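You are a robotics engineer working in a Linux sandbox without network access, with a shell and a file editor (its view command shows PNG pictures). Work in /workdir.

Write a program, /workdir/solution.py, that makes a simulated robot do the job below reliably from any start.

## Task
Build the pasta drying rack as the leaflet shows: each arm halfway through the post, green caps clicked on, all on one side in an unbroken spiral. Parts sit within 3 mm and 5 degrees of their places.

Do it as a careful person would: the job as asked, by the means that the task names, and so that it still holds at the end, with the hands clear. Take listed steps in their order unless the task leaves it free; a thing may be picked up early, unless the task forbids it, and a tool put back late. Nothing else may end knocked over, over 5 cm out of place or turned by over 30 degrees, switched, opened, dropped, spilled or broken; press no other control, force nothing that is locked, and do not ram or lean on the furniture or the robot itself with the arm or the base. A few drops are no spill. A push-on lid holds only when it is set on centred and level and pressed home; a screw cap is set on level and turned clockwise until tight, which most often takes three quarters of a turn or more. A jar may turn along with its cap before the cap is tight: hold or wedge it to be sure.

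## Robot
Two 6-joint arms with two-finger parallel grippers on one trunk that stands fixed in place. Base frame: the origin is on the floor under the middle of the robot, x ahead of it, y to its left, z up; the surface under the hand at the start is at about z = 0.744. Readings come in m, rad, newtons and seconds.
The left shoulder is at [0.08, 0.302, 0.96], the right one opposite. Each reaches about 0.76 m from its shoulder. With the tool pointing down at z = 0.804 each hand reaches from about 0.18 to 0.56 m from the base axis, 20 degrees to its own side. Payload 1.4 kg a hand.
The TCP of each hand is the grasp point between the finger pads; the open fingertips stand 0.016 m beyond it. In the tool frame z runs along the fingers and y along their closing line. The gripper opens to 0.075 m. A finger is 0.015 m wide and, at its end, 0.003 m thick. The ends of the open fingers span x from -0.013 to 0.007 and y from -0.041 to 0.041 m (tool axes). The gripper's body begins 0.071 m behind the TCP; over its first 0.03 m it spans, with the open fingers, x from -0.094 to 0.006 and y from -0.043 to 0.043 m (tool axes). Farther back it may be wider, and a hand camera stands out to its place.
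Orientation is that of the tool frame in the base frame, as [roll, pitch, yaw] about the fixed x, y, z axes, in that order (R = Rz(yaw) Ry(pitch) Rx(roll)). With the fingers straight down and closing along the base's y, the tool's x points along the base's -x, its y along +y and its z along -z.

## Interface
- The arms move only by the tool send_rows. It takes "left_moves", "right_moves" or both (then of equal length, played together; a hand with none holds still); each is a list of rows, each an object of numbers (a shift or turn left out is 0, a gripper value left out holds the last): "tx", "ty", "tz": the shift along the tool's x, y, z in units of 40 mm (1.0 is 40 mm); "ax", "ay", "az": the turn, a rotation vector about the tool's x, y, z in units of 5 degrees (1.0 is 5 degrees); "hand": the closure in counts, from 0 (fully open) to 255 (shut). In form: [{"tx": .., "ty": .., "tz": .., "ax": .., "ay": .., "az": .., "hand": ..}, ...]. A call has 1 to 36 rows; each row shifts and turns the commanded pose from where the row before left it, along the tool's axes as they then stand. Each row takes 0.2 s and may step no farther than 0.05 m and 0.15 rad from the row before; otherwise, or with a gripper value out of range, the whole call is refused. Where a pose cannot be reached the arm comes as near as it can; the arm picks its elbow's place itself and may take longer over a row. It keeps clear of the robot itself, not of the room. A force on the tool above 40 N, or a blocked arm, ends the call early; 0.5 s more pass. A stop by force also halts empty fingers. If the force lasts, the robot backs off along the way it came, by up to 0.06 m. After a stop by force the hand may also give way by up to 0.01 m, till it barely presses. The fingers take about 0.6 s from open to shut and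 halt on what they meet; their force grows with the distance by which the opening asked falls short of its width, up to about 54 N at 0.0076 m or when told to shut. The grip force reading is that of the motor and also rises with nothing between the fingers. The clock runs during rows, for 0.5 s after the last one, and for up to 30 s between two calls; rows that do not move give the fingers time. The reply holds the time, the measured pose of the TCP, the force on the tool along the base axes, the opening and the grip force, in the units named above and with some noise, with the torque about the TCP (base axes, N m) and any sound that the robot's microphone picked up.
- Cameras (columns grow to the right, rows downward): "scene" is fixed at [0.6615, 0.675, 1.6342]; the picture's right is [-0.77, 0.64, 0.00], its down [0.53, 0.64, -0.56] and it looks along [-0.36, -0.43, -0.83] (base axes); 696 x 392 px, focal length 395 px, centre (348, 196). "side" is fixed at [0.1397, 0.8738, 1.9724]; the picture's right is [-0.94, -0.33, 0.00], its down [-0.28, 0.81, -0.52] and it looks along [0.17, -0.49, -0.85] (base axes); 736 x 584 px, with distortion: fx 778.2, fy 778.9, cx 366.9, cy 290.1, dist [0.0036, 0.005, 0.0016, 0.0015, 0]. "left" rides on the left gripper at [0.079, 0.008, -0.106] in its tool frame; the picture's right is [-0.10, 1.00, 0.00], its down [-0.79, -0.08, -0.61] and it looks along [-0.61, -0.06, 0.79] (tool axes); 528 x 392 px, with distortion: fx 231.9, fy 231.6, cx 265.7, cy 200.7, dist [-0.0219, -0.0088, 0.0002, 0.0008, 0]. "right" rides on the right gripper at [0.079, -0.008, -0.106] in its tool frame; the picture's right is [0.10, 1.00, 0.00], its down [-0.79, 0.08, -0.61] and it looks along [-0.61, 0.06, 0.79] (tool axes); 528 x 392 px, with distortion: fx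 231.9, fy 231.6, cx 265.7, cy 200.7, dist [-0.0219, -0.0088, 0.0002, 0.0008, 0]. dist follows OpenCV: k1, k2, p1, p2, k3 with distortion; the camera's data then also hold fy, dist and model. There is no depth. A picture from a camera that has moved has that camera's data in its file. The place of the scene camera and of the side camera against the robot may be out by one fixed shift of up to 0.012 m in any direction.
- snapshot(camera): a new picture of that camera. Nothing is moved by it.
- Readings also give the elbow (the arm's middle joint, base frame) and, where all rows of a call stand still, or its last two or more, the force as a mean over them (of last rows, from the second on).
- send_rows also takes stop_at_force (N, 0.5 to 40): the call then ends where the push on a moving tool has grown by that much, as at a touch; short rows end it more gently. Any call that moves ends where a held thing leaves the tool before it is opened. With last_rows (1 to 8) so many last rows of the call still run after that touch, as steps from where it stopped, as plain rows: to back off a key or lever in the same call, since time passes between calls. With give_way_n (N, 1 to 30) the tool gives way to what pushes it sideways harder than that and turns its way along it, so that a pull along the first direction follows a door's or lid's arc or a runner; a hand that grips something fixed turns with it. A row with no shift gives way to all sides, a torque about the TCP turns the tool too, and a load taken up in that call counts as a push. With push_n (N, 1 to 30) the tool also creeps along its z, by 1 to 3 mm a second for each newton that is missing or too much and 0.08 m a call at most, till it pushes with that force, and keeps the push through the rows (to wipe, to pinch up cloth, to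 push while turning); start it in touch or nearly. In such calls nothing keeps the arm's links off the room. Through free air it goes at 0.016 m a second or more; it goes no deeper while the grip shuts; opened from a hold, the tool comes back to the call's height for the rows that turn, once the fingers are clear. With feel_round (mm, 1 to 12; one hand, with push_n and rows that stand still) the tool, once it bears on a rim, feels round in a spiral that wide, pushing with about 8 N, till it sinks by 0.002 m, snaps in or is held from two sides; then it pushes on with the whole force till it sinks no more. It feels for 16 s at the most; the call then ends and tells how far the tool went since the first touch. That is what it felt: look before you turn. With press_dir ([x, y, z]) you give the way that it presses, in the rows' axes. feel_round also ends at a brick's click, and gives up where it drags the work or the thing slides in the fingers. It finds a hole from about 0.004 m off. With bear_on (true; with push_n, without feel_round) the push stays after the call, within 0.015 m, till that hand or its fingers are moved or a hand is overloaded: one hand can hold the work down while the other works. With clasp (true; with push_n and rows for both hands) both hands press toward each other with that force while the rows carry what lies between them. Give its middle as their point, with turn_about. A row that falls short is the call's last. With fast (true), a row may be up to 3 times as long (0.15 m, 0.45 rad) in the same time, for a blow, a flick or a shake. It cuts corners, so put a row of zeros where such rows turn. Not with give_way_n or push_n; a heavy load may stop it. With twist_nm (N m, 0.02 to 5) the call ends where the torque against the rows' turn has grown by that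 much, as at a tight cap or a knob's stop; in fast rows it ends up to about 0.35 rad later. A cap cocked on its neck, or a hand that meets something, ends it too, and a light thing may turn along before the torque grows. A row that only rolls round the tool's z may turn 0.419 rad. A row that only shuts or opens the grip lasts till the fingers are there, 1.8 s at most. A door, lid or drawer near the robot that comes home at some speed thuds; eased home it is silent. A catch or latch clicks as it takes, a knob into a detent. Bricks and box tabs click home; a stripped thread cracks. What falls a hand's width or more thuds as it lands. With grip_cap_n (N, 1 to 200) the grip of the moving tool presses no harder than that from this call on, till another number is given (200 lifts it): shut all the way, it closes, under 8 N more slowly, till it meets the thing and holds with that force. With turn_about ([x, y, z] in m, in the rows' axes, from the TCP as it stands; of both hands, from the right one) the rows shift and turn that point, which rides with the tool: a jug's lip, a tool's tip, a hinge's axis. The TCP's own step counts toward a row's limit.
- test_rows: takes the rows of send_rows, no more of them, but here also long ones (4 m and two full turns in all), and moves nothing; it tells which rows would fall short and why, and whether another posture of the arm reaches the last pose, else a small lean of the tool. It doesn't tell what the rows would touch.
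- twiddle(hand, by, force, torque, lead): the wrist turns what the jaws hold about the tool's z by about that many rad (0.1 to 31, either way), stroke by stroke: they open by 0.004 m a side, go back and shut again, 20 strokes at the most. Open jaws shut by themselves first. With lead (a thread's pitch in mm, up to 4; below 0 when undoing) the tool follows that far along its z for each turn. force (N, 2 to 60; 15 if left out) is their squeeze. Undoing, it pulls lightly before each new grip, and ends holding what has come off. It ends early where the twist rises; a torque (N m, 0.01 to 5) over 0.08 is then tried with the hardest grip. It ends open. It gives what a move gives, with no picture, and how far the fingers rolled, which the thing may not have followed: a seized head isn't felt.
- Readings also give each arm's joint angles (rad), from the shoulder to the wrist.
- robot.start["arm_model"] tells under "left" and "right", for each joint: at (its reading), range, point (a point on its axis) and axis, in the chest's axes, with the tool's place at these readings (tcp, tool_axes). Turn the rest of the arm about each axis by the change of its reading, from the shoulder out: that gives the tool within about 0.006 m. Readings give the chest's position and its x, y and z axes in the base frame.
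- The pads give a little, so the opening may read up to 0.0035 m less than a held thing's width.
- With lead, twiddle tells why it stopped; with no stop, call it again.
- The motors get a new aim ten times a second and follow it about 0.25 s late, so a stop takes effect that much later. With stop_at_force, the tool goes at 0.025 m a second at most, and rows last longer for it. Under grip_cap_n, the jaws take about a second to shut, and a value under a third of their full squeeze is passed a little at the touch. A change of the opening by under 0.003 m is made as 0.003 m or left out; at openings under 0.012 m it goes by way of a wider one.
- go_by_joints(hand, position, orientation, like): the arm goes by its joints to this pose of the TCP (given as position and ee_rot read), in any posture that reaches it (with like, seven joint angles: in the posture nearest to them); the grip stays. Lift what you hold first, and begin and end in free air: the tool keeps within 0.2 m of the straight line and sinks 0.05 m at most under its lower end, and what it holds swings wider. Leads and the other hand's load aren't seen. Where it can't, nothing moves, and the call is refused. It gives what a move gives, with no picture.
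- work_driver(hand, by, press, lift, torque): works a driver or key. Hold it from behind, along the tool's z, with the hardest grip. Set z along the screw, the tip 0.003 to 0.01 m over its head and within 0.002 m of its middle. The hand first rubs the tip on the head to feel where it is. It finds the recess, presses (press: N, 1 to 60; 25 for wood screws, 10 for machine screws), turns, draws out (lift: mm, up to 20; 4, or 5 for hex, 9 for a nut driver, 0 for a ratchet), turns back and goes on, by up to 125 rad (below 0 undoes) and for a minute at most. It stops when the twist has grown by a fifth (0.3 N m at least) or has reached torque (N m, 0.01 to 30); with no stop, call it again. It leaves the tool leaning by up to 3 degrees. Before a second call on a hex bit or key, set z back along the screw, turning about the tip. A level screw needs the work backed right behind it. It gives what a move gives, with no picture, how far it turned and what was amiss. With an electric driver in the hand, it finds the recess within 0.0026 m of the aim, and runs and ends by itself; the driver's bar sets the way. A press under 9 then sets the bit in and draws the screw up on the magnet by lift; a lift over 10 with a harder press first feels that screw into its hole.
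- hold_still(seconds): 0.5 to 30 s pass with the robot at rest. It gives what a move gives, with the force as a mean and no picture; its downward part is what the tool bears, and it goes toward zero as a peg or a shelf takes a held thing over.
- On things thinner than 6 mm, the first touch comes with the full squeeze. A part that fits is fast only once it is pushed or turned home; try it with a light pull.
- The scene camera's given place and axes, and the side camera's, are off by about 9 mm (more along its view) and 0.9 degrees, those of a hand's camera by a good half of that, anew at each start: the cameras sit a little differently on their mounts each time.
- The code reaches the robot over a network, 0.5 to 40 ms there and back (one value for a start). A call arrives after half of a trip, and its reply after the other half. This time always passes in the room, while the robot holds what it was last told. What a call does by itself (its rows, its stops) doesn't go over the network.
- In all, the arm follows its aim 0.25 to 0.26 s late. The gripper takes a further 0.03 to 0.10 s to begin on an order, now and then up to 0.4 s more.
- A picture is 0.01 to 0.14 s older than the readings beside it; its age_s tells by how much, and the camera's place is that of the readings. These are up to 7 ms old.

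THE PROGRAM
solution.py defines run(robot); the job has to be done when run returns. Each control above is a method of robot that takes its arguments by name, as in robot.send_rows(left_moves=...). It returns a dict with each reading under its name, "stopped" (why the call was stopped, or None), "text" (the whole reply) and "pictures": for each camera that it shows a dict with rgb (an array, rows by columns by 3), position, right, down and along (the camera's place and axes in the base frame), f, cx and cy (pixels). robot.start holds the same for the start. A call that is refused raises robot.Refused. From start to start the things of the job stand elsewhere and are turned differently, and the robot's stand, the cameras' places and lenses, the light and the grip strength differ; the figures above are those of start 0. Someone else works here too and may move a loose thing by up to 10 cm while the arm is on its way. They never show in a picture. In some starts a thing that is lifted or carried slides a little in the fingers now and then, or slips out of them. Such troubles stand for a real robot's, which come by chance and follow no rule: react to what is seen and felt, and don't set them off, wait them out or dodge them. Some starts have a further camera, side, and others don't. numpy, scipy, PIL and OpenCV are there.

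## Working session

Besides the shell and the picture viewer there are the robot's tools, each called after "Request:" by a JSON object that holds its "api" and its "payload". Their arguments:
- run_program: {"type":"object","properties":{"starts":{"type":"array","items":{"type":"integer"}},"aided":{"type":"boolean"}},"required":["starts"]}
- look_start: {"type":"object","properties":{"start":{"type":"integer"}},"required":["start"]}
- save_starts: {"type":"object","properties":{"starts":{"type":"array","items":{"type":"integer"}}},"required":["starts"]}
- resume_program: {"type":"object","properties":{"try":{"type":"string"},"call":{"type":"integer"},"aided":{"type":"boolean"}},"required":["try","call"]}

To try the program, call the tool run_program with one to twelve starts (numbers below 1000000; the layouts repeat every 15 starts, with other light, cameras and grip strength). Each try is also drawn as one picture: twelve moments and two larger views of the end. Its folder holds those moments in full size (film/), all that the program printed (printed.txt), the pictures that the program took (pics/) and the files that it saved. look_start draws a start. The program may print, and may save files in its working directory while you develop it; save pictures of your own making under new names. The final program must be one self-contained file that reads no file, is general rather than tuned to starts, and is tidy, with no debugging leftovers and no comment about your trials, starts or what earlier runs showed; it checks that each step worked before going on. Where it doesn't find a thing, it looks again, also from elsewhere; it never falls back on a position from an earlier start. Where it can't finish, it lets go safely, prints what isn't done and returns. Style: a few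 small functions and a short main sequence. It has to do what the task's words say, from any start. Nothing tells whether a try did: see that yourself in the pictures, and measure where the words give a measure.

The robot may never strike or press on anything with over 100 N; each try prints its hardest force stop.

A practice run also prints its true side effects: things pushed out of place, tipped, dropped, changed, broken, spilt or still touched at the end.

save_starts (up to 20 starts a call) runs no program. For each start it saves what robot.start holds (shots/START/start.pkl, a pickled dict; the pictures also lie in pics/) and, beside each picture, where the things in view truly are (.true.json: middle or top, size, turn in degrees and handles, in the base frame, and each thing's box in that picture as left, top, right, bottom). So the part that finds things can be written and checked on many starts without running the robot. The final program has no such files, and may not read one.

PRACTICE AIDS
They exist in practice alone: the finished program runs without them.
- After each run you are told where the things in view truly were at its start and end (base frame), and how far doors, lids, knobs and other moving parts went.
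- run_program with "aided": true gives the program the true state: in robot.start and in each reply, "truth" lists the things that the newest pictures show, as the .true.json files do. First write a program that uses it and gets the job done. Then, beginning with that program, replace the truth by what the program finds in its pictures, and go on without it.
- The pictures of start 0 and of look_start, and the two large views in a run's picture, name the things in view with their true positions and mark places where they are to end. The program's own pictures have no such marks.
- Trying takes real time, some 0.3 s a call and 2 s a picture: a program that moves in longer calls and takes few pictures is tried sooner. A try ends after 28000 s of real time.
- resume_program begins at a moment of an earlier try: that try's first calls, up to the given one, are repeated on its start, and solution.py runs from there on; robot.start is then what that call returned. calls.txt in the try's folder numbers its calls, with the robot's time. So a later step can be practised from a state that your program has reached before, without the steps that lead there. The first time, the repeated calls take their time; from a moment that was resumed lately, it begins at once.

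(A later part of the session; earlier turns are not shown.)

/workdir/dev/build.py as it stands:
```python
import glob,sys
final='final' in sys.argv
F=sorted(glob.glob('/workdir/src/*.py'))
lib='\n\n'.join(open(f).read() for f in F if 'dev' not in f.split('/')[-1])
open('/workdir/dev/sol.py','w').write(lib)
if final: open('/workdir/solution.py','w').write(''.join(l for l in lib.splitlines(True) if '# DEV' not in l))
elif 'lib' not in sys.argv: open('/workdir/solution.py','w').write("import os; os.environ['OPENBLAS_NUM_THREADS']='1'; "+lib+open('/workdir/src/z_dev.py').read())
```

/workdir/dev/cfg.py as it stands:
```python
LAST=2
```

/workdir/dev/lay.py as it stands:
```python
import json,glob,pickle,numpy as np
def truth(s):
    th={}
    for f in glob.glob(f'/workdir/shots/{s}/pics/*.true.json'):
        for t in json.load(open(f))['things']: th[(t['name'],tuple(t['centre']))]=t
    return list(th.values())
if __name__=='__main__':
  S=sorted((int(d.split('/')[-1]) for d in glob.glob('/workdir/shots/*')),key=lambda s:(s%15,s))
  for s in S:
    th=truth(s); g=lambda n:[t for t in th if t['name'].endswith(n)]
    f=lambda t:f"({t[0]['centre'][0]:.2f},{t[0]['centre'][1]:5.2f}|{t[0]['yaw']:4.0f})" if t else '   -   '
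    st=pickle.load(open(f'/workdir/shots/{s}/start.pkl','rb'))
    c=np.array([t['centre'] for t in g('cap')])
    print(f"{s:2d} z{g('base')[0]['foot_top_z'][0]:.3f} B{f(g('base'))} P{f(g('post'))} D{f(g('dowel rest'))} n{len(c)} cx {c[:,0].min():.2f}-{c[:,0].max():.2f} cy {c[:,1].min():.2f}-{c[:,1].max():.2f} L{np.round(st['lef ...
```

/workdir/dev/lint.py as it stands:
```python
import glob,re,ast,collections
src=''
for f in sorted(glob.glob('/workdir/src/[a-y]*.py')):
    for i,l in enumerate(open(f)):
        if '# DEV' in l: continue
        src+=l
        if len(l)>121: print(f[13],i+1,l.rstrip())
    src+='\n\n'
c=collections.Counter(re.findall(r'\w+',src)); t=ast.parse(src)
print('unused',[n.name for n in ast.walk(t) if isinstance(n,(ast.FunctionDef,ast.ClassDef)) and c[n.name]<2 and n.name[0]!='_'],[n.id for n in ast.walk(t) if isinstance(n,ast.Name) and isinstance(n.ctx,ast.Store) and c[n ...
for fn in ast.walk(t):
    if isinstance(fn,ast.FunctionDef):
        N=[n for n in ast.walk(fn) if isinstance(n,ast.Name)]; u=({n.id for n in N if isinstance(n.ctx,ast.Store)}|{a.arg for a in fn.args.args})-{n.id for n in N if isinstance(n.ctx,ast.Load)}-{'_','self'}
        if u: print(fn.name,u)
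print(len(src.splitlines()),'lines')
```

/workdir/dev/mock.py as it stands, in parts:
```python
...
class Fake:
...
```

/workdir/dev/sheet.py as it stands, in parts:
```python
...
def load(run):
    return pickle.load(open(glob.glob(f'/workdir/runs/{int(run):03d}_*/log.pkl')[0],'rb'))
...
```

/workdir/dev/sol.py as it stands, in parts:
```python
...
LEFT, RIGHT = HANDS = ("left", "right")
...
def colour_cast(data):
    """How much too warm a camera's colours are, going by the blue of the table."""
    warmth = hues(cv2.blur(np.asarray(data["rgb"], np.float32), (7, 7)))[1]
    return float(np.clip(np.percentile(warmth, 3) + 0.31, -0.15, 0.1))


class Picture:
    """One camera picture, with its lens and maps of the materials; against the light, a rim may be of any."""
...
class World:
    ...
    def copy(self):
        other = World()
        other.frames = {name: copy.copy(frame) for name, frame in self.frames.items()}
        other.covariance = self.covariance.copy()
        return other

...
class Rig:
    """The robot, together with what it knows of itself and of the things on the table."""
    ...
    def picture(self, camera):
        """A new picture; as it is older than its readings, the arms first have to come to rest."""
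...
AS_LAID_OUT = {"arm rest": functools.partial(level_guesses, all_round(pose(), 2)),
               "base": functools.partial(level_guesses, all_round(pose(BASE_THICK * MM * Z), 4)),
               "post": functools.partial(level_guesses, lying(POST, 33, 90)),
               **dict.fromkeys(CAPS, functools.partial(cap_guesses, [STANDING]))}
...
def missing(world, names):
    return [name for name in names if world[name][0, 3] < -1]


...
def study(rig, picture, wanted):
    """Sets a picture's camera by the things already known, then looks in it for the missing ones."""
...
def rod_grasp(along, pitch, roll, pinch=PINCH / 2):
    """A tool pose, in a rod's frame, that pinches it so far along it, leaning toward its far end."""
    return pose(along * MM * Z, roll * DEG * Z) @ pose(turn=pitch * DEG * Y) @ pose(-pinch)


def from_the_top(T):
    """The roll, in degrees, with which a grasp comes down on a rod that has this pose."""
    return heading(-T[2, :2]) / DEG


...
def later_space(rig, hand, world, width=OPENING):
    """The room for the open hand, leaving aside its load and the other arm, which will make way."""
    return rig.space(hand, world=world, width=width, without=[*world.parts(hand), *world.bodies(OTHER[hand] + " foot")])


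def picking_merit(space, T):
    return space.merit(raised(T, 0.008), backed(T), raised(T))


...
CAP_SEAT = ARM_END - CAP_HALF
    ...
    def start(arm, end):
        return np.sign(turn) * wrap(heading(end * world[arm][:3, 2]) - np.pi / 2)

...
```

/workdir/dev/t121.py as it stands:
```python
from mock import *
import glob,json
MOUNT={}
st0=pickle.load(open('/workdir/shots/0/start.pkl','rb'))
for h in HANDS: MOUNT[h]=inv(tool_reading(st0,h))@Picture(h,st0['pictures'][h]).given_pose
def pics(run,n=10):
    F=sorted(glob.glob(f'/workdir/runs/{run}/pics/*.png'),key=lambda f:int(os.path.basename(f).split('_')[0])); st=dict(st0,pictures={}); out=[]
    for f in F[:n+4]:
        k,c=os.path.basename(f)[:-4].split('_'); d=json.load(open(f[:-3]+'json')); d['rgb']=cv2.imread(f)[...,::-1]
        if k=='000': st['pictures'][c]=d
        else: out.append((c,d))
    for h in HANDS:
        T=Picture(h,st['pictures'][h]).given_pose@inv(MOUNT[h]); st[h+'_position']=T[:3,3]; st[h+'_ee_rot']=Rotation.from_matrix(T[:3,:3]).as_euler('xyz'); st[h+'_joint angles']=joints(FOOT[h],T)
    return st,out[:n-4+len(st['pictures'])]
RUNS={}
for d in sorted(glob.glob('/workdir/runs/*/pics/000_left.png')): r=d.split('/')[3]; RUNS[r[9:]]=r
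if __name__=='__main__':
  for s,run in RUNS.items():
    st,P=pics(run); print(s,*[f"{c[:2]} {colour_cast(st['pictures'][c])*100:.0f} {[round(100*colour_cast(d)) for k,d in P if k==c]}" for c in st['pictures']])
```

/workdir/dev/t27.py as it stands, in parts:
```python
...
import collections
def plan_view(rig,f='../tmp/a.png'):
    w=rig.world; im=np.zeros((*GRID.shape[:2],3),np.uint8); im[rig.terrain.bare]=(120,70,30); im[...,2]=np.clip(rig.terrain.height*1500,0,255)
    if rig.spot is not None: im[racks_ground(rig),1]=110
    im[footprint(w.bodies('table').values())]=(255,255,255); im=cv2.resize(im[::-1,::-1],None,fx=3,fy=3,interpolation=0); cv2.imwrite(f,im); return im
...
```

View /workdir/tmp/a.png

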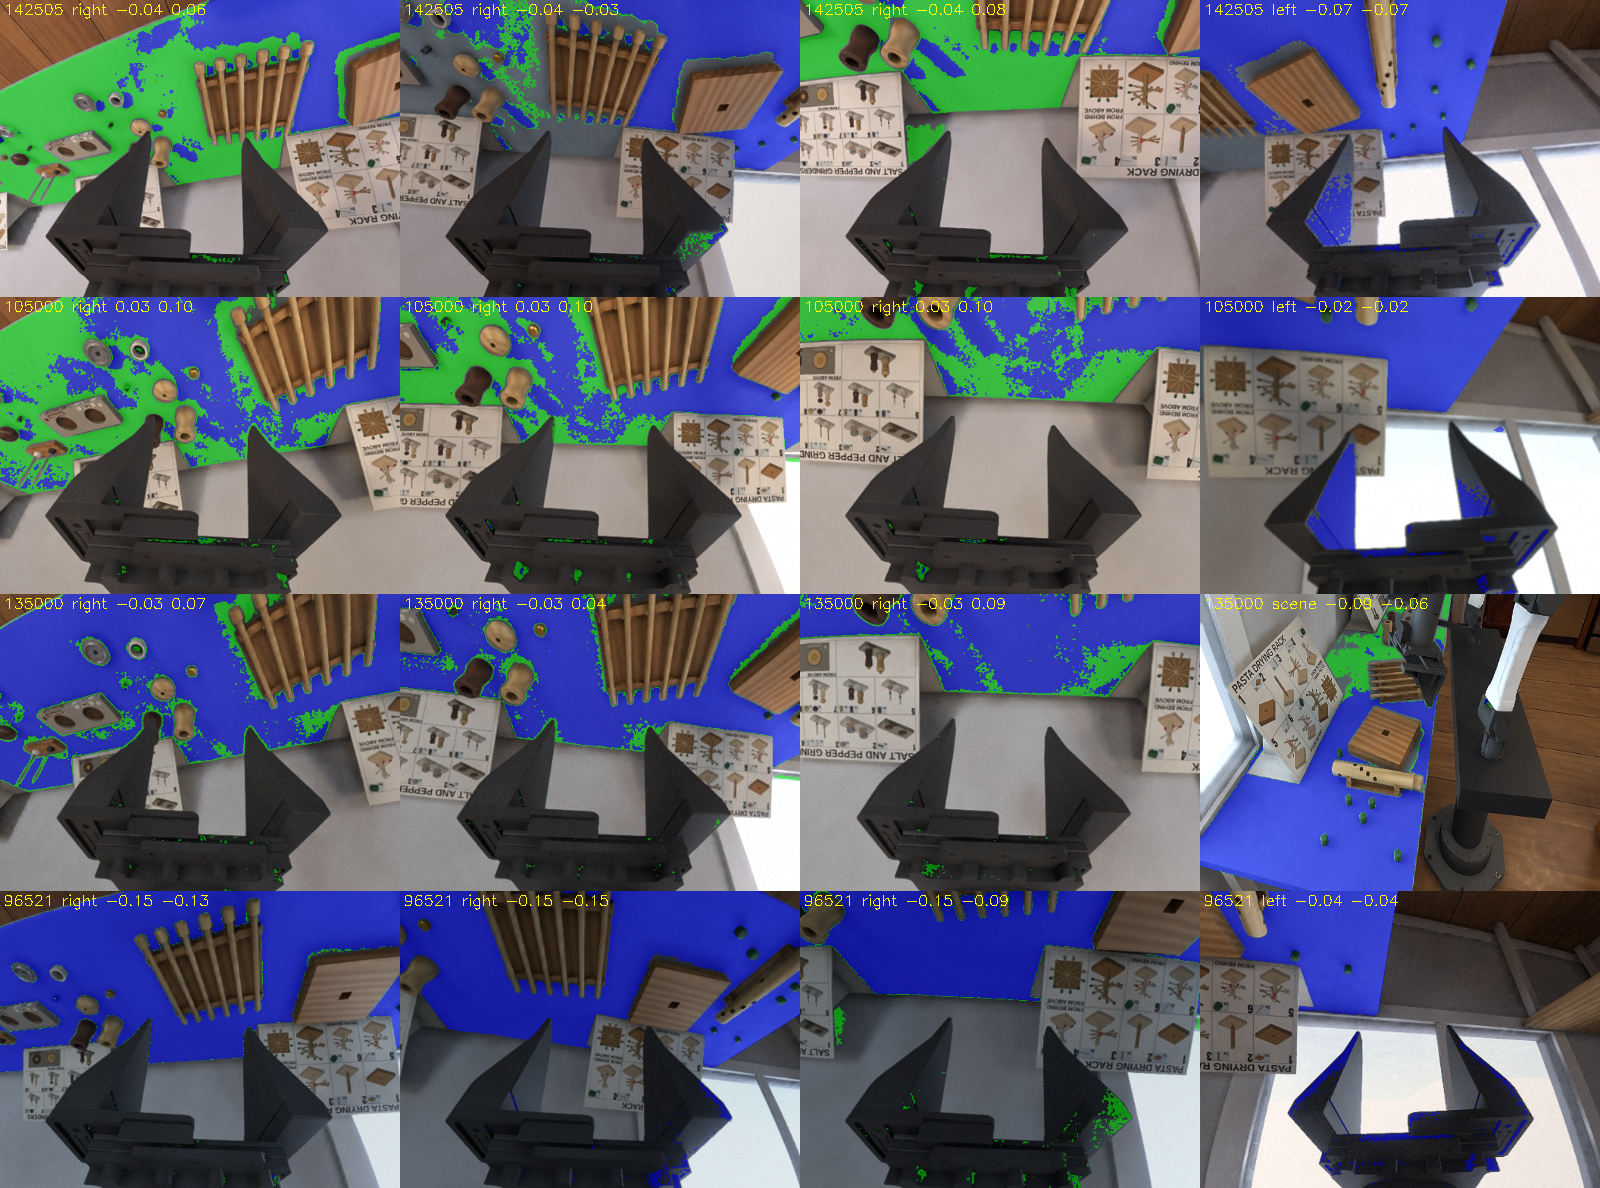

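```bash
cd /workdir && dev/e <<'E'
sub('c','''        self.material = np.dstack([(warmth - cast - 0.06) / 0.18, (green - np.maximum(warmth / 2 - 0.03, 0.045)) / 0.1,
                                   (140 - level) / 50, np.minimum(cast - warmth - 0.09, 0.16 - green) / 0.1]).clip(0, 1)
''','''        coolness = float(np.clip(colour_cast(data), cast, cast + WARMER_LIGHT)) - warmth
        self.material = np.dstack([(warmth - cast - 0.06) / 0.18, (green - np.maximum(warmth / 2 - 0.03, 0.045)) / 0.1,
                                   (140 - level) / 50, np.minimum(coolness - 0.09, 0.16 - green) / 0.1]).clip(0, 1)
''')
sub('c','''GAMMA = 1.5
''','''GAMMA = 1.5
WARMER_LIGHT = 0.09  # how much less blue the table may look away from the daylight
''')
E
cd dev; cat > t123.py <<'E'
from t121 import *
from t27 import plan_view
sol.WARMER_LIGHT=float(sys.argv[1]); sol.LOG=lambda *a:0; ims=[]
for s,run in RUNS.items():
    st,P=pics(run); rig=Rig(Fake(st)); w=rig.world; first={}
    for i,(c,d) in enumerate(P):
        rig.robot.snapshot=lambda camera:dict(pictures={camera:d}); study(rig,rig.picture(c),AS_LAID_OUT)
        for n in AS_LAID_OUT:
            if not missing(w,[n]): first.setdefault(n,i)
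    print(s,w['arm 0'][0,2].round(1),w['post'][0,2].round(1),[first.get(n) for n in AS_LAID_OUT],flush=True)
    rig.spot=None; im=plan_view(rig)[::3,::3].copy(); im[...,2]=np.maximum(np.clip(rig.terrain.height*940,0,255)[::-1,::-1],(im[...,1]>200)*255); cv2.putText(im,str(s),(5,190),0,.6,(0,255,255)); ims.append(im)
while len(ims)%6: ims.append(ims[0]*0)
cv2.imwrite(f'../tmp/t{sys.argv[1]}.png',np.vstack([np.hstack(ims[i:i+6]) for i in range(0,len(ims),6)]))
E
export OPENBLAS_NUM_THREADS=1; (timeout 570 python3 t123.py 0 > ../tmp/o1 2>&1 & timeout 570 python3 t123.py 0.09 > ../tmp/o2 2>&1; wait); paste ../tmp/o1 ../tmp/o2; python3 -c "
import cv2,numpy as np; a=np.vstack([cv2.imread('/workdir/tmp/t0.png'),cv2.imread('/workdir/tmp/t0.09.png')]); cv2.imwrite('/workdir/tmp/a.png',cv2.resize(a,None,fx=.8,fy=.8,interpolation=cv2.INTER_AREA))"
```

```text
105000 1.0 1.0 [5, 1, 1, 0, 0, 0, 0, 0, 1]	105000 1.0 1.0 [1, 1, 1, 0, 0, 0, 0, 0, 1]
109513 1.0 1.0 [0, 1, 1, 0, 0, 1, 1, 1, 1]	109513 1.0 1.0 [0, 1, 1, 0, 0, 1, 1, 1, 1]
114015 1.0 1.0 [1, 1, 0, 0, 0, 0, 0, 0, 0]	114015 1.0 1.0 [1, 1, 0, 0, 0, 0, 0, 0, 0]
27 1.0 1.0 [3, 1, 0, 0, 0, 0, 1, 1, 3]	27 1.0 1.0 [3, 1, 0, 0, 0, 0, 1, 1, 3]
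61 1.0 1.0 [3, 0, 0, 0, 0, 0, 0, 0, 0]	61 1.0 1.0 [3, 0, 0, 0, 0, 0, 0, 0, 0]
64 1.0 1.0 [3, 0, 0, 0, 0, 0, 0, 0, 0]	64 1.0 1.0 [3, 0, 0, 0, 0, 0, 0, 0, 0]
84517 1.0 1.0 [0, 0, 0, 0, 0, 0, 0, 0, 1]	84517 1.0 1.0 [0, 0, 0, 0, 0, 0, 0, 0, 1]
96521 1.0 1.0 [0, 0, 0, 0, 0, 0, 0, 0, 0]	96521 1.0 1.0 [0, 0, 0, 0, 0, 0, 0, 0, 0]
1101 0.9 1.0 [3, 0, 0, 0, 0, 0, 0, 0, 0]	1101 0.9 1.0 [3, 0, 0, 0, 0, 0, 0, 0, 0]
1217 1.0 1.0 [3, 0, 0, 0, 0, 0, 0, 0, 0]	1217 1.0 1.0 [3, 0, 0, 0, 0, 0, 0, 0, 0]
64513 1.0 1.0 [1, 0, 0, 0, 0, 0, 0, 0, 0]	64513 1.0 1.0 [1, 0, 0, 0, 0, 0, 0, 0, 0]
135000 1.0 1.0 [1, 0, 0, 0, 0, 0, 0, 0, 0]	135000 1.0 1.0 [1, 0, 0, 0, 0, 0, 0, 0, 0]
136501 1.0 1.0 [1, 1, 1, 0, 0, 1, 1, 1, 1]	136501 1.0 1.0 [1, 1, 1, 0, 0, 1, 1, 1, 1]
138002 1.0 1.0 [1, 0, 0, 0, 0, 0, 0, 0, 0]	138002 1.0 1.0 [1, 0, 0, 0, 0, 0, 0, 0, 0]
139503 1.0 1.0 [0, 0, 0, 0, 0, 0, 0, 0, 0]	139503 1.0 1.0 [0, 0, 0, 0, 0, 0, 0, 0, 0]
141004 1.0 1.0 [0, 0, 0, 0, 0, 0, 0, 0, 0]	141004 1.0 1.0 [0, 0, 0, 0, 0, 0, 0, 0, 0]
142505 1.0 1.0 [3, 0, 0, 0, 0, 0, 0, 0, 0]	142505 1.0 1.0 [3, 0, 0, 0, 0, 0, 0, 0, 0]
144006 0.9 1.0 [0, 0, 0, 0, 0, 0, 0, 0, 0]	144006 0.9 1.0 [0, 0, 0, 0, 0, 0, 0, 0, 0]
145507 1.0 1.0 [0, 0, 2, 0, 0, 0, 1, 1, 2]	145507 1.0 1.0 [0, 0, 2, 0, 0, 0, 1, 1, 2]
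147009 1.0 1.0 [0, 0, 0, 0, 0, 0, 0, 0, 0]	147009 1.0 1.0 [0, 0, 0, 0, 0, 0, 0, 0, 0]
148511 1.0 1.0 [0, 0, 0, 0, 0, 0, 0, 1, 1]	148511 1.0 1.0 [0, 0, 0, 0, 0, 0, 0, 1, 1]
150013 0.9 0.8 [1, 0, 0, 0, 0, 0, 0, 0, 0]	150013 0.9 0.8 [1, 0, 0, 0, 0, 0, 0, 0, 0]
151528 1.0 1.0 [0, 0, 1, 0, 0, 0, 0, 1, 1]	151528 1.0 1.0 [0, 0, 1, 0, 0, 0, 0, 1, 1]
```

View /workdir/tmp/a.png

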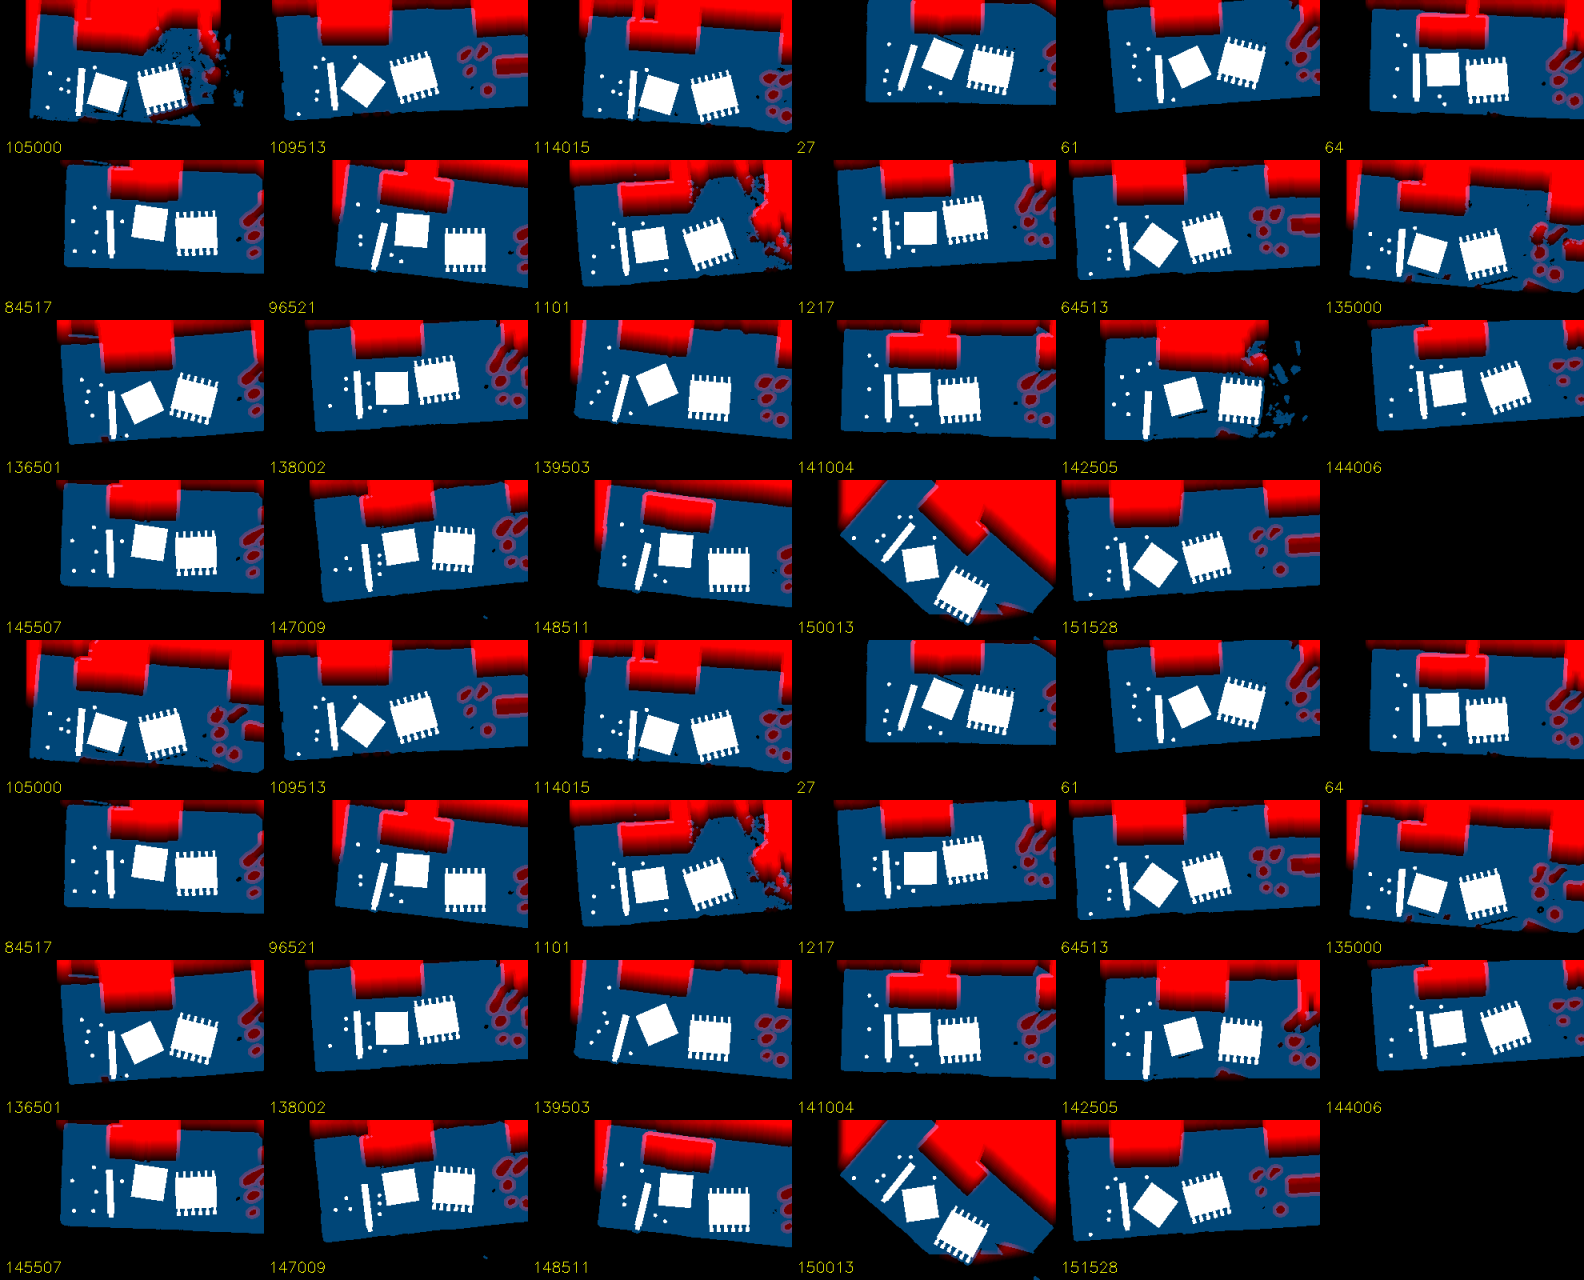

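```bash
cd /workdir && dev/e <<'E'
sub('c','''float(np.clip(colour_cast(data), cast, cast + WARMER_LIGHT)) - warmth''','''colour_cast(data, cast, cast + WARMER_LIGHT) - warmth''')
sub('c','''def colour_cast(data):''','''def colour_cast(data, least=-0.15, most=0.1):''')
sub('c','''+ 0.31, -0.15, 0.1))''','''+ 0.31, least, most))''')
E
cd dev; cat > t124.py <<'E'
from t121 import *
from t27 import plan_view
sol.LOG=lambda *a:0; ims=[]
for run in sys.argv[1:]:
  for wl in (0,.09):
    sol.WARMER_LIGHT=wl
    st,P=pics(run); rig=Rig(Fake(st)); w=rig.world
    for i,(c,d) in enumerate(P):
        rig.robot.snapshot=lambda camera:dict(pictures={camera:d}); study(rig,rig.picture(c),AS_LAID_OUT)
    sp=later_space(rig,RIGHT,w)
    print(run,wl,[[round(1e3*picking_merit(sp,w[a]@rod_grasp(al,65,from_the_top(w[a])+r))) for al,r in((-CAP_SEAT,0),(-62,0),(-62,36),(-62,-36))] for a in('arm 4','arm 5')])
    rig.spot=None; im=plan_view(rig)[::3,::3].copy(); im[...,2]=np.maximum(np.clip(rig.terrain.height*940,0,255)[::-1,::-1],(im[...,1]>200)*255); cv2.putText(im,run[9:]+f' {wl}',(5,190),0,.6,(0,255,255)); ims.append(im)
while len(ims)%4: ims.append(ims[0]*0)
cv2.imwrite(f'../tmp/a.png',np.vstack([np.hstack(ims[i:i+4]) for i in range(0,len(ims),4)]))
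E
python3 t124.py 055_start142505 053_start1101 055_start144006 053_start64513
```

```text
055_start142505 0 [[-25, -53, -130, 1], [-135, -102, -133, -76]]
055_start142505 0.09 [[9, 10, 1, 1], [10, 10, 1, 1]]
053_start1101 0 [[9, 10, 1, 1], [10, 10, 1, 1]]
053_start1101 0.09 [[9, 10, 1, 1], [10, 10, 1, 1]]
055_start144006 0 [[9, 10, -50, 1], [10, 10, -50, 1]]
055_start144006 0.09 [[9, 10, -50, 1], [10, 10, -50, 1]]
053_start64513 0 [[9, 10, 1, 1], [10, 10, 1, 1]]
053_start64513 0.09 [[9, 10, 1, 1], [10, 10, 1, 1]]
```

View /workdir/tmp/a.png

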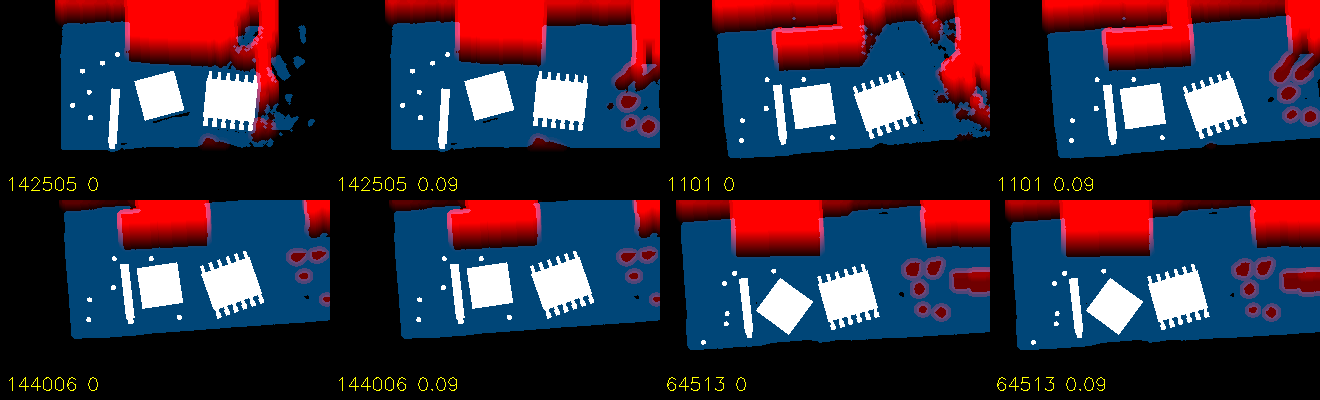

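```bash
cd /workdir && dev/e <<'E'
sub('i','''(2, 1, 1.5)) > 5.5:''','''(2, 1, 1.5)) > 5.5 + 1.5 * rig.setbacks:''')
E
cat runs/04[0-6]_*/printed.txt runs/055*/printed.txt 2>/dev/null | grep Setback | sed 's/[0-9]//g' | sort | uniq -c | sort -rn; cd dev; cat > t125.py <<'E'
from mock import *
sol.LOG=lambda *a:0
S=sorted(int(s) for s in os.listdir('/workdir/shots'))[int(sys.argv[1])::2]
for s in S:
    try: st=pickle.load(open(f'/workdir/shots/{s}/start.pkl','rb'))
    except Exception as e: continue
    if max(colour_cast(d,-1,1) for d in st['pictures'].values())<=.1: continue
    out=[]
    for wl in(0,.09):
        sol.WARMER_LIGHT=wl; rig=Rig(Fake(st)); w=rig.world
        for c in sorted(st['pictures'],key=lambda c:(c in HANDS,c)): study(rig,Picture(c,st['pictures'][c],rig.casts[c]),AS_LAID_OUT)
        out.append((missing(w,AS_LAID_OUT),int(rig.terrain.bare.sum()),[int(np.sign(w[n][0,2])) for n in('post','arm 2')]))
    print(s,{c[:2]:round(colour_cast(d,-1,1),2) for c,d in st['pictures'].items()},*out,flush=True)
E
export OPENBLAS_NUM_THREADS=1; (timeout 570 python3 t125.py 0 > ../tmp/o1 2>&1 & timeout 570 python3 t125.py 1 > ../tmp/o2 2>&1; wait); cat ../tmp/o1 ../tmp/o2
```

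```text
      9 Setback at mount cap : cap  did not show where expected.
      8 Setback at mount arm : no way to take an arm.
      6 Setback at mount first arm: arm  did not show where expected.
      6 Setback at mount arm : something keeps the right fingers from arm .
      6 Setback at mount arm : arm  slipped out of the right hand.
      5 Setback at mount cap : no way to hold the post.
      3 Setback at mount arm : arm  did not go into its hole.
      2 Setback at true up: arm  did not show where expected.
      2 Setback at mount cap : cap  has moved.
      1 Setback at true up: the left arm did not get where it was sent.
      1 Setback at mount post: post slipped out of the left hand.
      1 Setback at mount first arm: the right fingers did not get hold of arm .
      1 Setback at mount first arm: arm  slipped out of the right hand.
      1 Setback at mount first arm: arm  has moved.
      1 Setback at mount cap : the right arm did not get where it was sent.
      1 Setback at mount arm : the right arm has no room where it is to go.
      1 Setback at mount arm : no way to take over arm .
      1 Setback at mount arm : arm  is stuck in the post.
      1 Setback at gather caps: cap  did not show where expected.
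      1 FAILED step  Setback(Setback('the left arm did not get where it was sent'))
      1 FAILED step  Setback(Setback('the left arm cannot reach that far'))
      1 FAILED step  Setback(Setback('cap  did not show where expected'))
      1 FAILED step  Setback(NoWay('no way to turn the rack'))
2 {'sc': 0.06, 'ri': 0.14, 'le': 0.08, 'si': 0.05} ([], 24715, [1, 1]) ([], 24768, [1, 1])
14 {'sc': 0.09, 'ri': 0.08, 'le': 0.11, 'si': 0.09} ([], 21657, [1, 1]) ([], 21670, [1, 1])
31 {'sc': 0.03, 'ri': 0.1, 'le': 0.1, 'si': -0.02} ([], 26365, [1, 1]) ([], 26377, [1, 1])
51 {'sc': 0.12, 'ri': 0.08, 'le': 0.05, 'si': 0.06} ([], 25102, [1, 1]) ([], 25151, [1, 1])
57 {'sc': 0.1, 'ri': 0.11, 'le': 0.06, 'si': 0.09} ([], 25729, [1, 1]) ([], 25739, [1, 1])
59 {'sc': 0.02, 'ri': 0.1, 'le': 0.03, 'si': 0.02} ([], 26210, [1, 1]) ([], 26210, [1, 1])
63 {'sc': 0.05, 'ri': 0.22, 'le': 0.06, 'si': 0.1} ([], 23462, [1, 1]) ([], 23503, [1, 1])
71 {'sc': 0.05, 'ri': 0.07, 'le': 0.17, 'si': 0.07} ([], 22515, [1, 1]) ([], 22568, [1, 1])
73 {'sc': 0.04, 'ri': 0.13, 'le': 0.01, 'si': 0.02} ([], 31650, [1, 1]) ([], 31670, [1, 1])
79 {'sc': 0.18, 'ri': 0.12, 'le': 0.14, 'si': 0.1} ([], 24927, [1, 1]) ([], 25571, [1, 1])
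16 {'sc': 0.09, 'ri': 0.07, 'le': 0.09, 'si': 0.1} ([], 25741, [1, 1]) ([], 25741, [1, 1])
22 {'sc': 0.03, 'ri': 0.1, 'le': 0.03, 'si': 0.08} ([], 26966, [1, 1]) ([], 26968, [1, 1])
42 {'sc': 0.03, 'ri': 0.08, 'le': 0.07, 'si': 0.1} ([], 24778, [1, 1]) ([], 24781, [1, 1])
44 {'sc': 0.12, 'ri': 0.04, 'le': 0.05, 'si': 0.1} ([], 26172, [1, 1]) ([], 26217, [1, 1])
66 {'sc': 0.01, 'ri': 0.12, 'le': 0.0, 'si': -0.05} ([], 25095, [1, 1]) ([], 25153, [1, 1])
72 {'sc': 0.1, 'ri': 0.15, 'le': 0.1, 'si': 0.12} ([], 24158, [1, 1]) ([], 24248, [1, 1])
76 {'sc': -0.12, 'ri': 0.11, 'le': 0.01, 'si': -0.08} ([], 21923, [1, 1]) ([], 21957, [1, 1])
80 {'sc': 0.05, 'ri': 0.12, 'le': 0.06, 'si': 0.05} ([], 24122, [1, 1]) ([], 24135, [1, 1])
```

```bash
cd /workdir && grep -l "no room where" runs/*/printed.txt; ls runs/055_start144006/pics/*_side.png | tr '\n' ' ' | sed 's/runs.055_start144006.pics.//g'; cd dev; python3 mock.py "['056_start144006']" | cut -c1-250; n=$(ls ../runs/055_start144006/pics/ | grep side.png | sort -n | tail -1 | cut -d_ -f1); python3 last.py "[('055_start144006',$n,12)]" 4 0.75; sed -n 110,150p ../src/i_handling.py; sed -n 136,155p ../src/g_rig.py; sed -n 196,221p ../src/g_rig.py
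```

```text
runs/022_start28/printed.txt
runs/027_start103/printed.txt
runs/033_start914/printed.txt
runs/038_start1580/printed.txt
runs/038_start908/printed.txt
runs/055_start144006/printed.txt
000_side.png 008_side.png 039_side.png 077_side.png 120_side.png 316_side.png 322_side.png 056_start144006 OK t 956 n 440 cpu 54 [515  25  14 186] [(0, 113)] [-66, 40, -130, -83, 40] rake 1 over [16, 16, 12, 12] moved 3 low []

def bring(rig, hand, wanted):
    """Carries the held thing to a pose, and makes up for any slip in the fingers that shows there."""
    world, name = rig.world, rig.held(hand)
    for _ in range(2):
        rig.travel(hand, tool_for(world, hand, name, wanted))
        rig.check(hand, [name], 3.5)
        if norm(offset(world[hand], tool_for(world, hand, name, wanted)) / spread(15, 7)) < 1:
            return


def withdraw(rig, hand, T):
    rig.limbs[hand].refuge = T
    rig.glide(hand, T)


def let_go(rig, hand):
    """Eases any push, opens the fingers and draws them back."""
    world, limb, name = rig.world, rig.limbs[hand], rig.held(hand)
    if limb.push[1].any() or not limb.aim_known:
        rig.glide(hand, world[hand], push=TOUCHING)
    if name:
        rig.release(name)
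    rig.grip(hand, POST_OPENING if limb.width > 0.03 else OPENING)
    withdraw(rig, hand, backed(world[hand]))


def feel_in(rig, hand, target, entry, tip, depth, force, views=()):
    """Dabs the held thing at an opening until it goes in; there its frame tip meets the target's frame entry.

    Given cross views, the other hand watches; as a miss rocks the target, it takes both anew after every second."""
    world, name, camera = rig.world, rig.held(hand), OTHER[hand] if views else hand
    for attempt in range(12):
        aside = 0.7 * np.sqrt(max(attempt - 2, 0)) * np.array([np.cos(2.4 * attempt), np.sin(2.4 * attempt), 0])

        def tool(deep, twist=0):
            place = pose((aside + deep * Z) * MM, twist * DEG * Z)
            return tool_for(world, hand, name, world[target] @ entry @ place @ inv(tip))

        rig.limbs[hand].refuge, fresh_views = tool(-25), () if attempt % 2 else views
        for view, moved, gap in zip(fresh_views, (1.5, 0.2), (12, 8)):
            if not pushes.get(hand):
                limb.learn_drift()

    def space(self, hand, **options):
        return Space(self.limbs[hand], self.terrain, **options)

    def travel(self, hand, T):
        """Brings the tool to a pose by a way that keeps clear of everything."""
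        limb = self.limbs[hand]
        route, limb.refuge = self.space(hand).route(limb.angles(T)), None
        limb.aim_known &= span(limb.q, limb.wanted) < 0.01
        if span(route[0], route[-1]) > 0.008:
            rows = [paced(hand, np.linspace(a, b, 20), 0.21) for a, b in zip(route, route[1:])]
            self.follow({hand: np.vstack(rows)}, {})
        limb.refuge = T

    def glide(self, hand, *poses, speed=0.08, push=None):
        """Moves the tool through these poses on straight lines."""
        self.follow({hand: paced(hand, self.limbs[hand].line(poses), speed)}, {hand: push})

                  earlier=(), reserved=()):
        """A tool pose in which a hand's camera sees these points of a rod, keeping out of the reserved bodies."""
        points, space = apply(self.world[name], points), self.space(hand, reserved=reserved)
        others = self.world.copy()
        others.put(hand + " foot", None, NOWHERE)
        for part in others.parts(name):
            others.frames[part].shape = None
        for T in viewpoints(self.limbs[hand], points.mean(0), self.world[name][:3, 2], distances, pitches, earlier):
            others.put(hand, None, T)
            camera = others[hand + " camera"]
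            x, y, z = apply(inv(camera), points).T
            framed = (np.abs(x) < 0.95 * z) & (np.abs(y) < 0.72 * z)
            if framed.all() and not others.hidden(camera[:3, 3], points).any() and space.merit(T) > 0.012:
                return T
        raise NoWay(f"the {hand} hand gets no view of {name}")

    def look_from(self, hand, *subject, **options):
        """Takes a hand to its best viewpoint and gives that."""
        view = self.viewpoint(hand, *subject, **options)
        self.travel(hand, view)
        return view

    def cross_views(self, hand, *subject, **options):
        """Two viewpoints that together tell where a rod is; the second sees it from the side."""
        side = self.viewpoint(hand, *subject, **options)
        return self.viewpoint(hand, *subject, earlier=[side], **options), side
```

View /workdir/tmp/a.png

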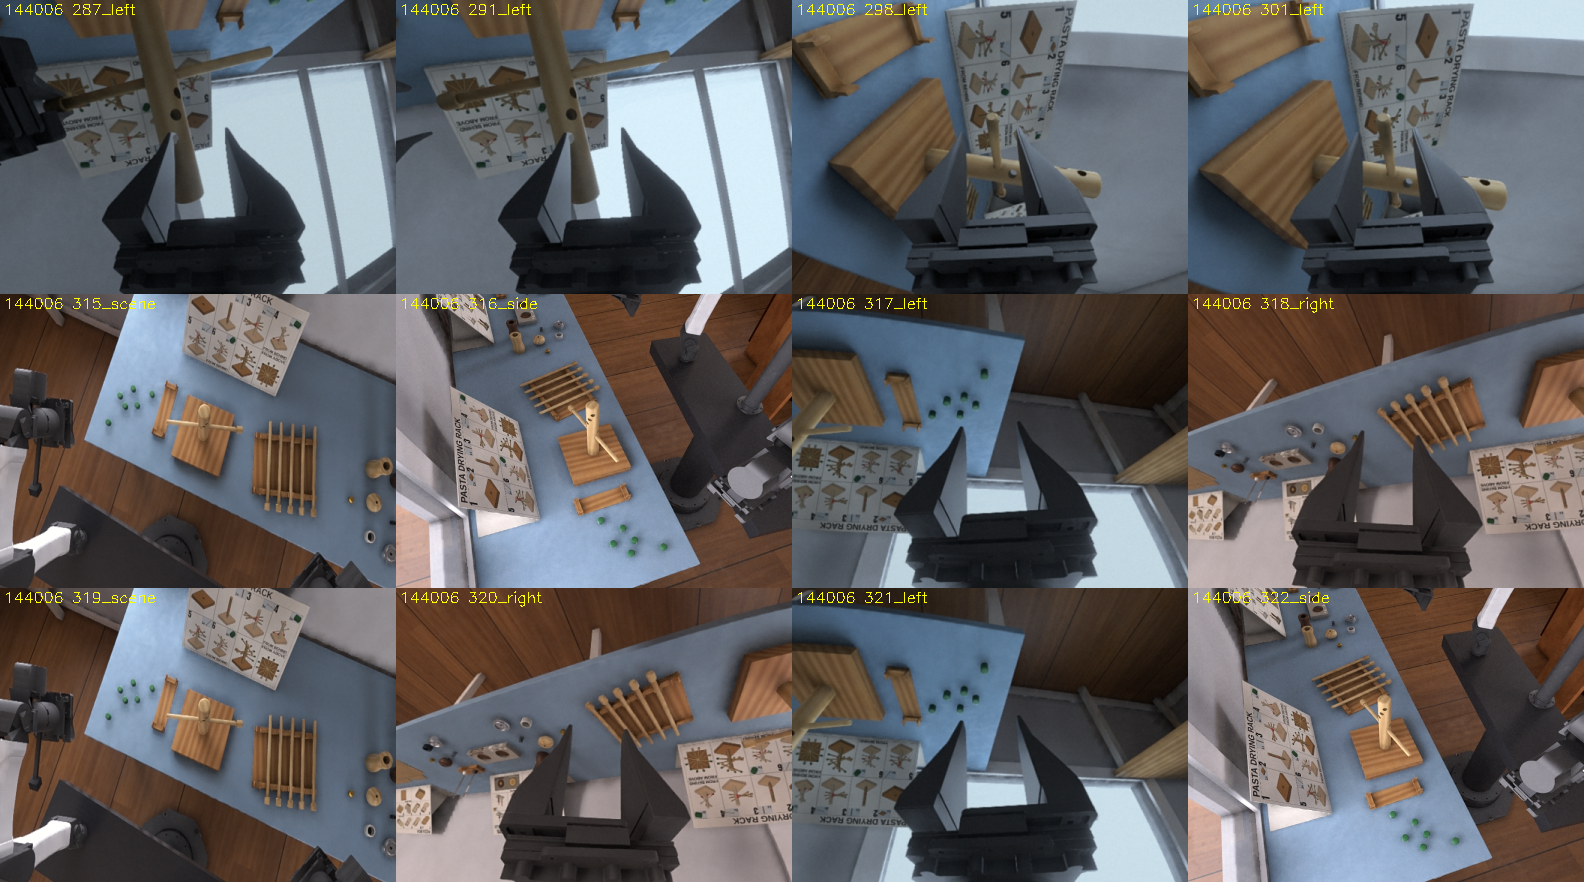

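```bash
cd /workdir && : > dev/cfg.py && python3 dev/build.py && python3 dev/lint.py; python3 dev/build.py final; cp solution.py tmp/final_057.py; grep -n "DEV\|LOG\|TRACE\|CHECKPOINT\|open(\|pickle\|truth\|MOCK" solution.py; diff tmp/final_055.py solution.py; python3 -c "print([s%15 for s in [165000,166505,168006,169514,171008,172510,174012,175513,177003,178502,180004]])"
```

```text
unused ['run'] []
2768 lines
249a250
> WARMER_LIGHT = 0.09  # how much less blue the table may look away from the daylight
265c266
< def colour_cast(data):
---
> def colour_cast(data, least=-0.15, most=0.1):
268c269
<     return float(np.clip(np.percentile(warmth, 3) + 0.31, -0.15, 0.1))
---
>     return float(np.clip(np.percentile(warmth, 3) + 0.31, least, most))
284a286
>         coolness = colour_cast(data, cast, cast + WARMER_LIGHT) - warmth
286c288
<                                    (140 - level) / 50, np.minimum(cast - warmth - 0.09, 0.16 - green) / 0.1]).clip(0, 1)
---
>                                    (140 - level) / 50, np.minimum(coolness - 0.09, 0.16 - green) / 0.1]).clip(0, 1)
1659c1661
<     if rig.settle(hand, world[name] @ grasp, world[name] @ grasp, (2, 1, 1.5)) > 5.5:
---
>     if rig.settle(hand, world[name] @ grasp, world[name] @ grasp, (2, 1, 1.5)) > 5.5 + 1.5 * rig.setbacks:
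[0, 5, 6, 14, 8, 10, 12, 13, 3, 2, 4]
```

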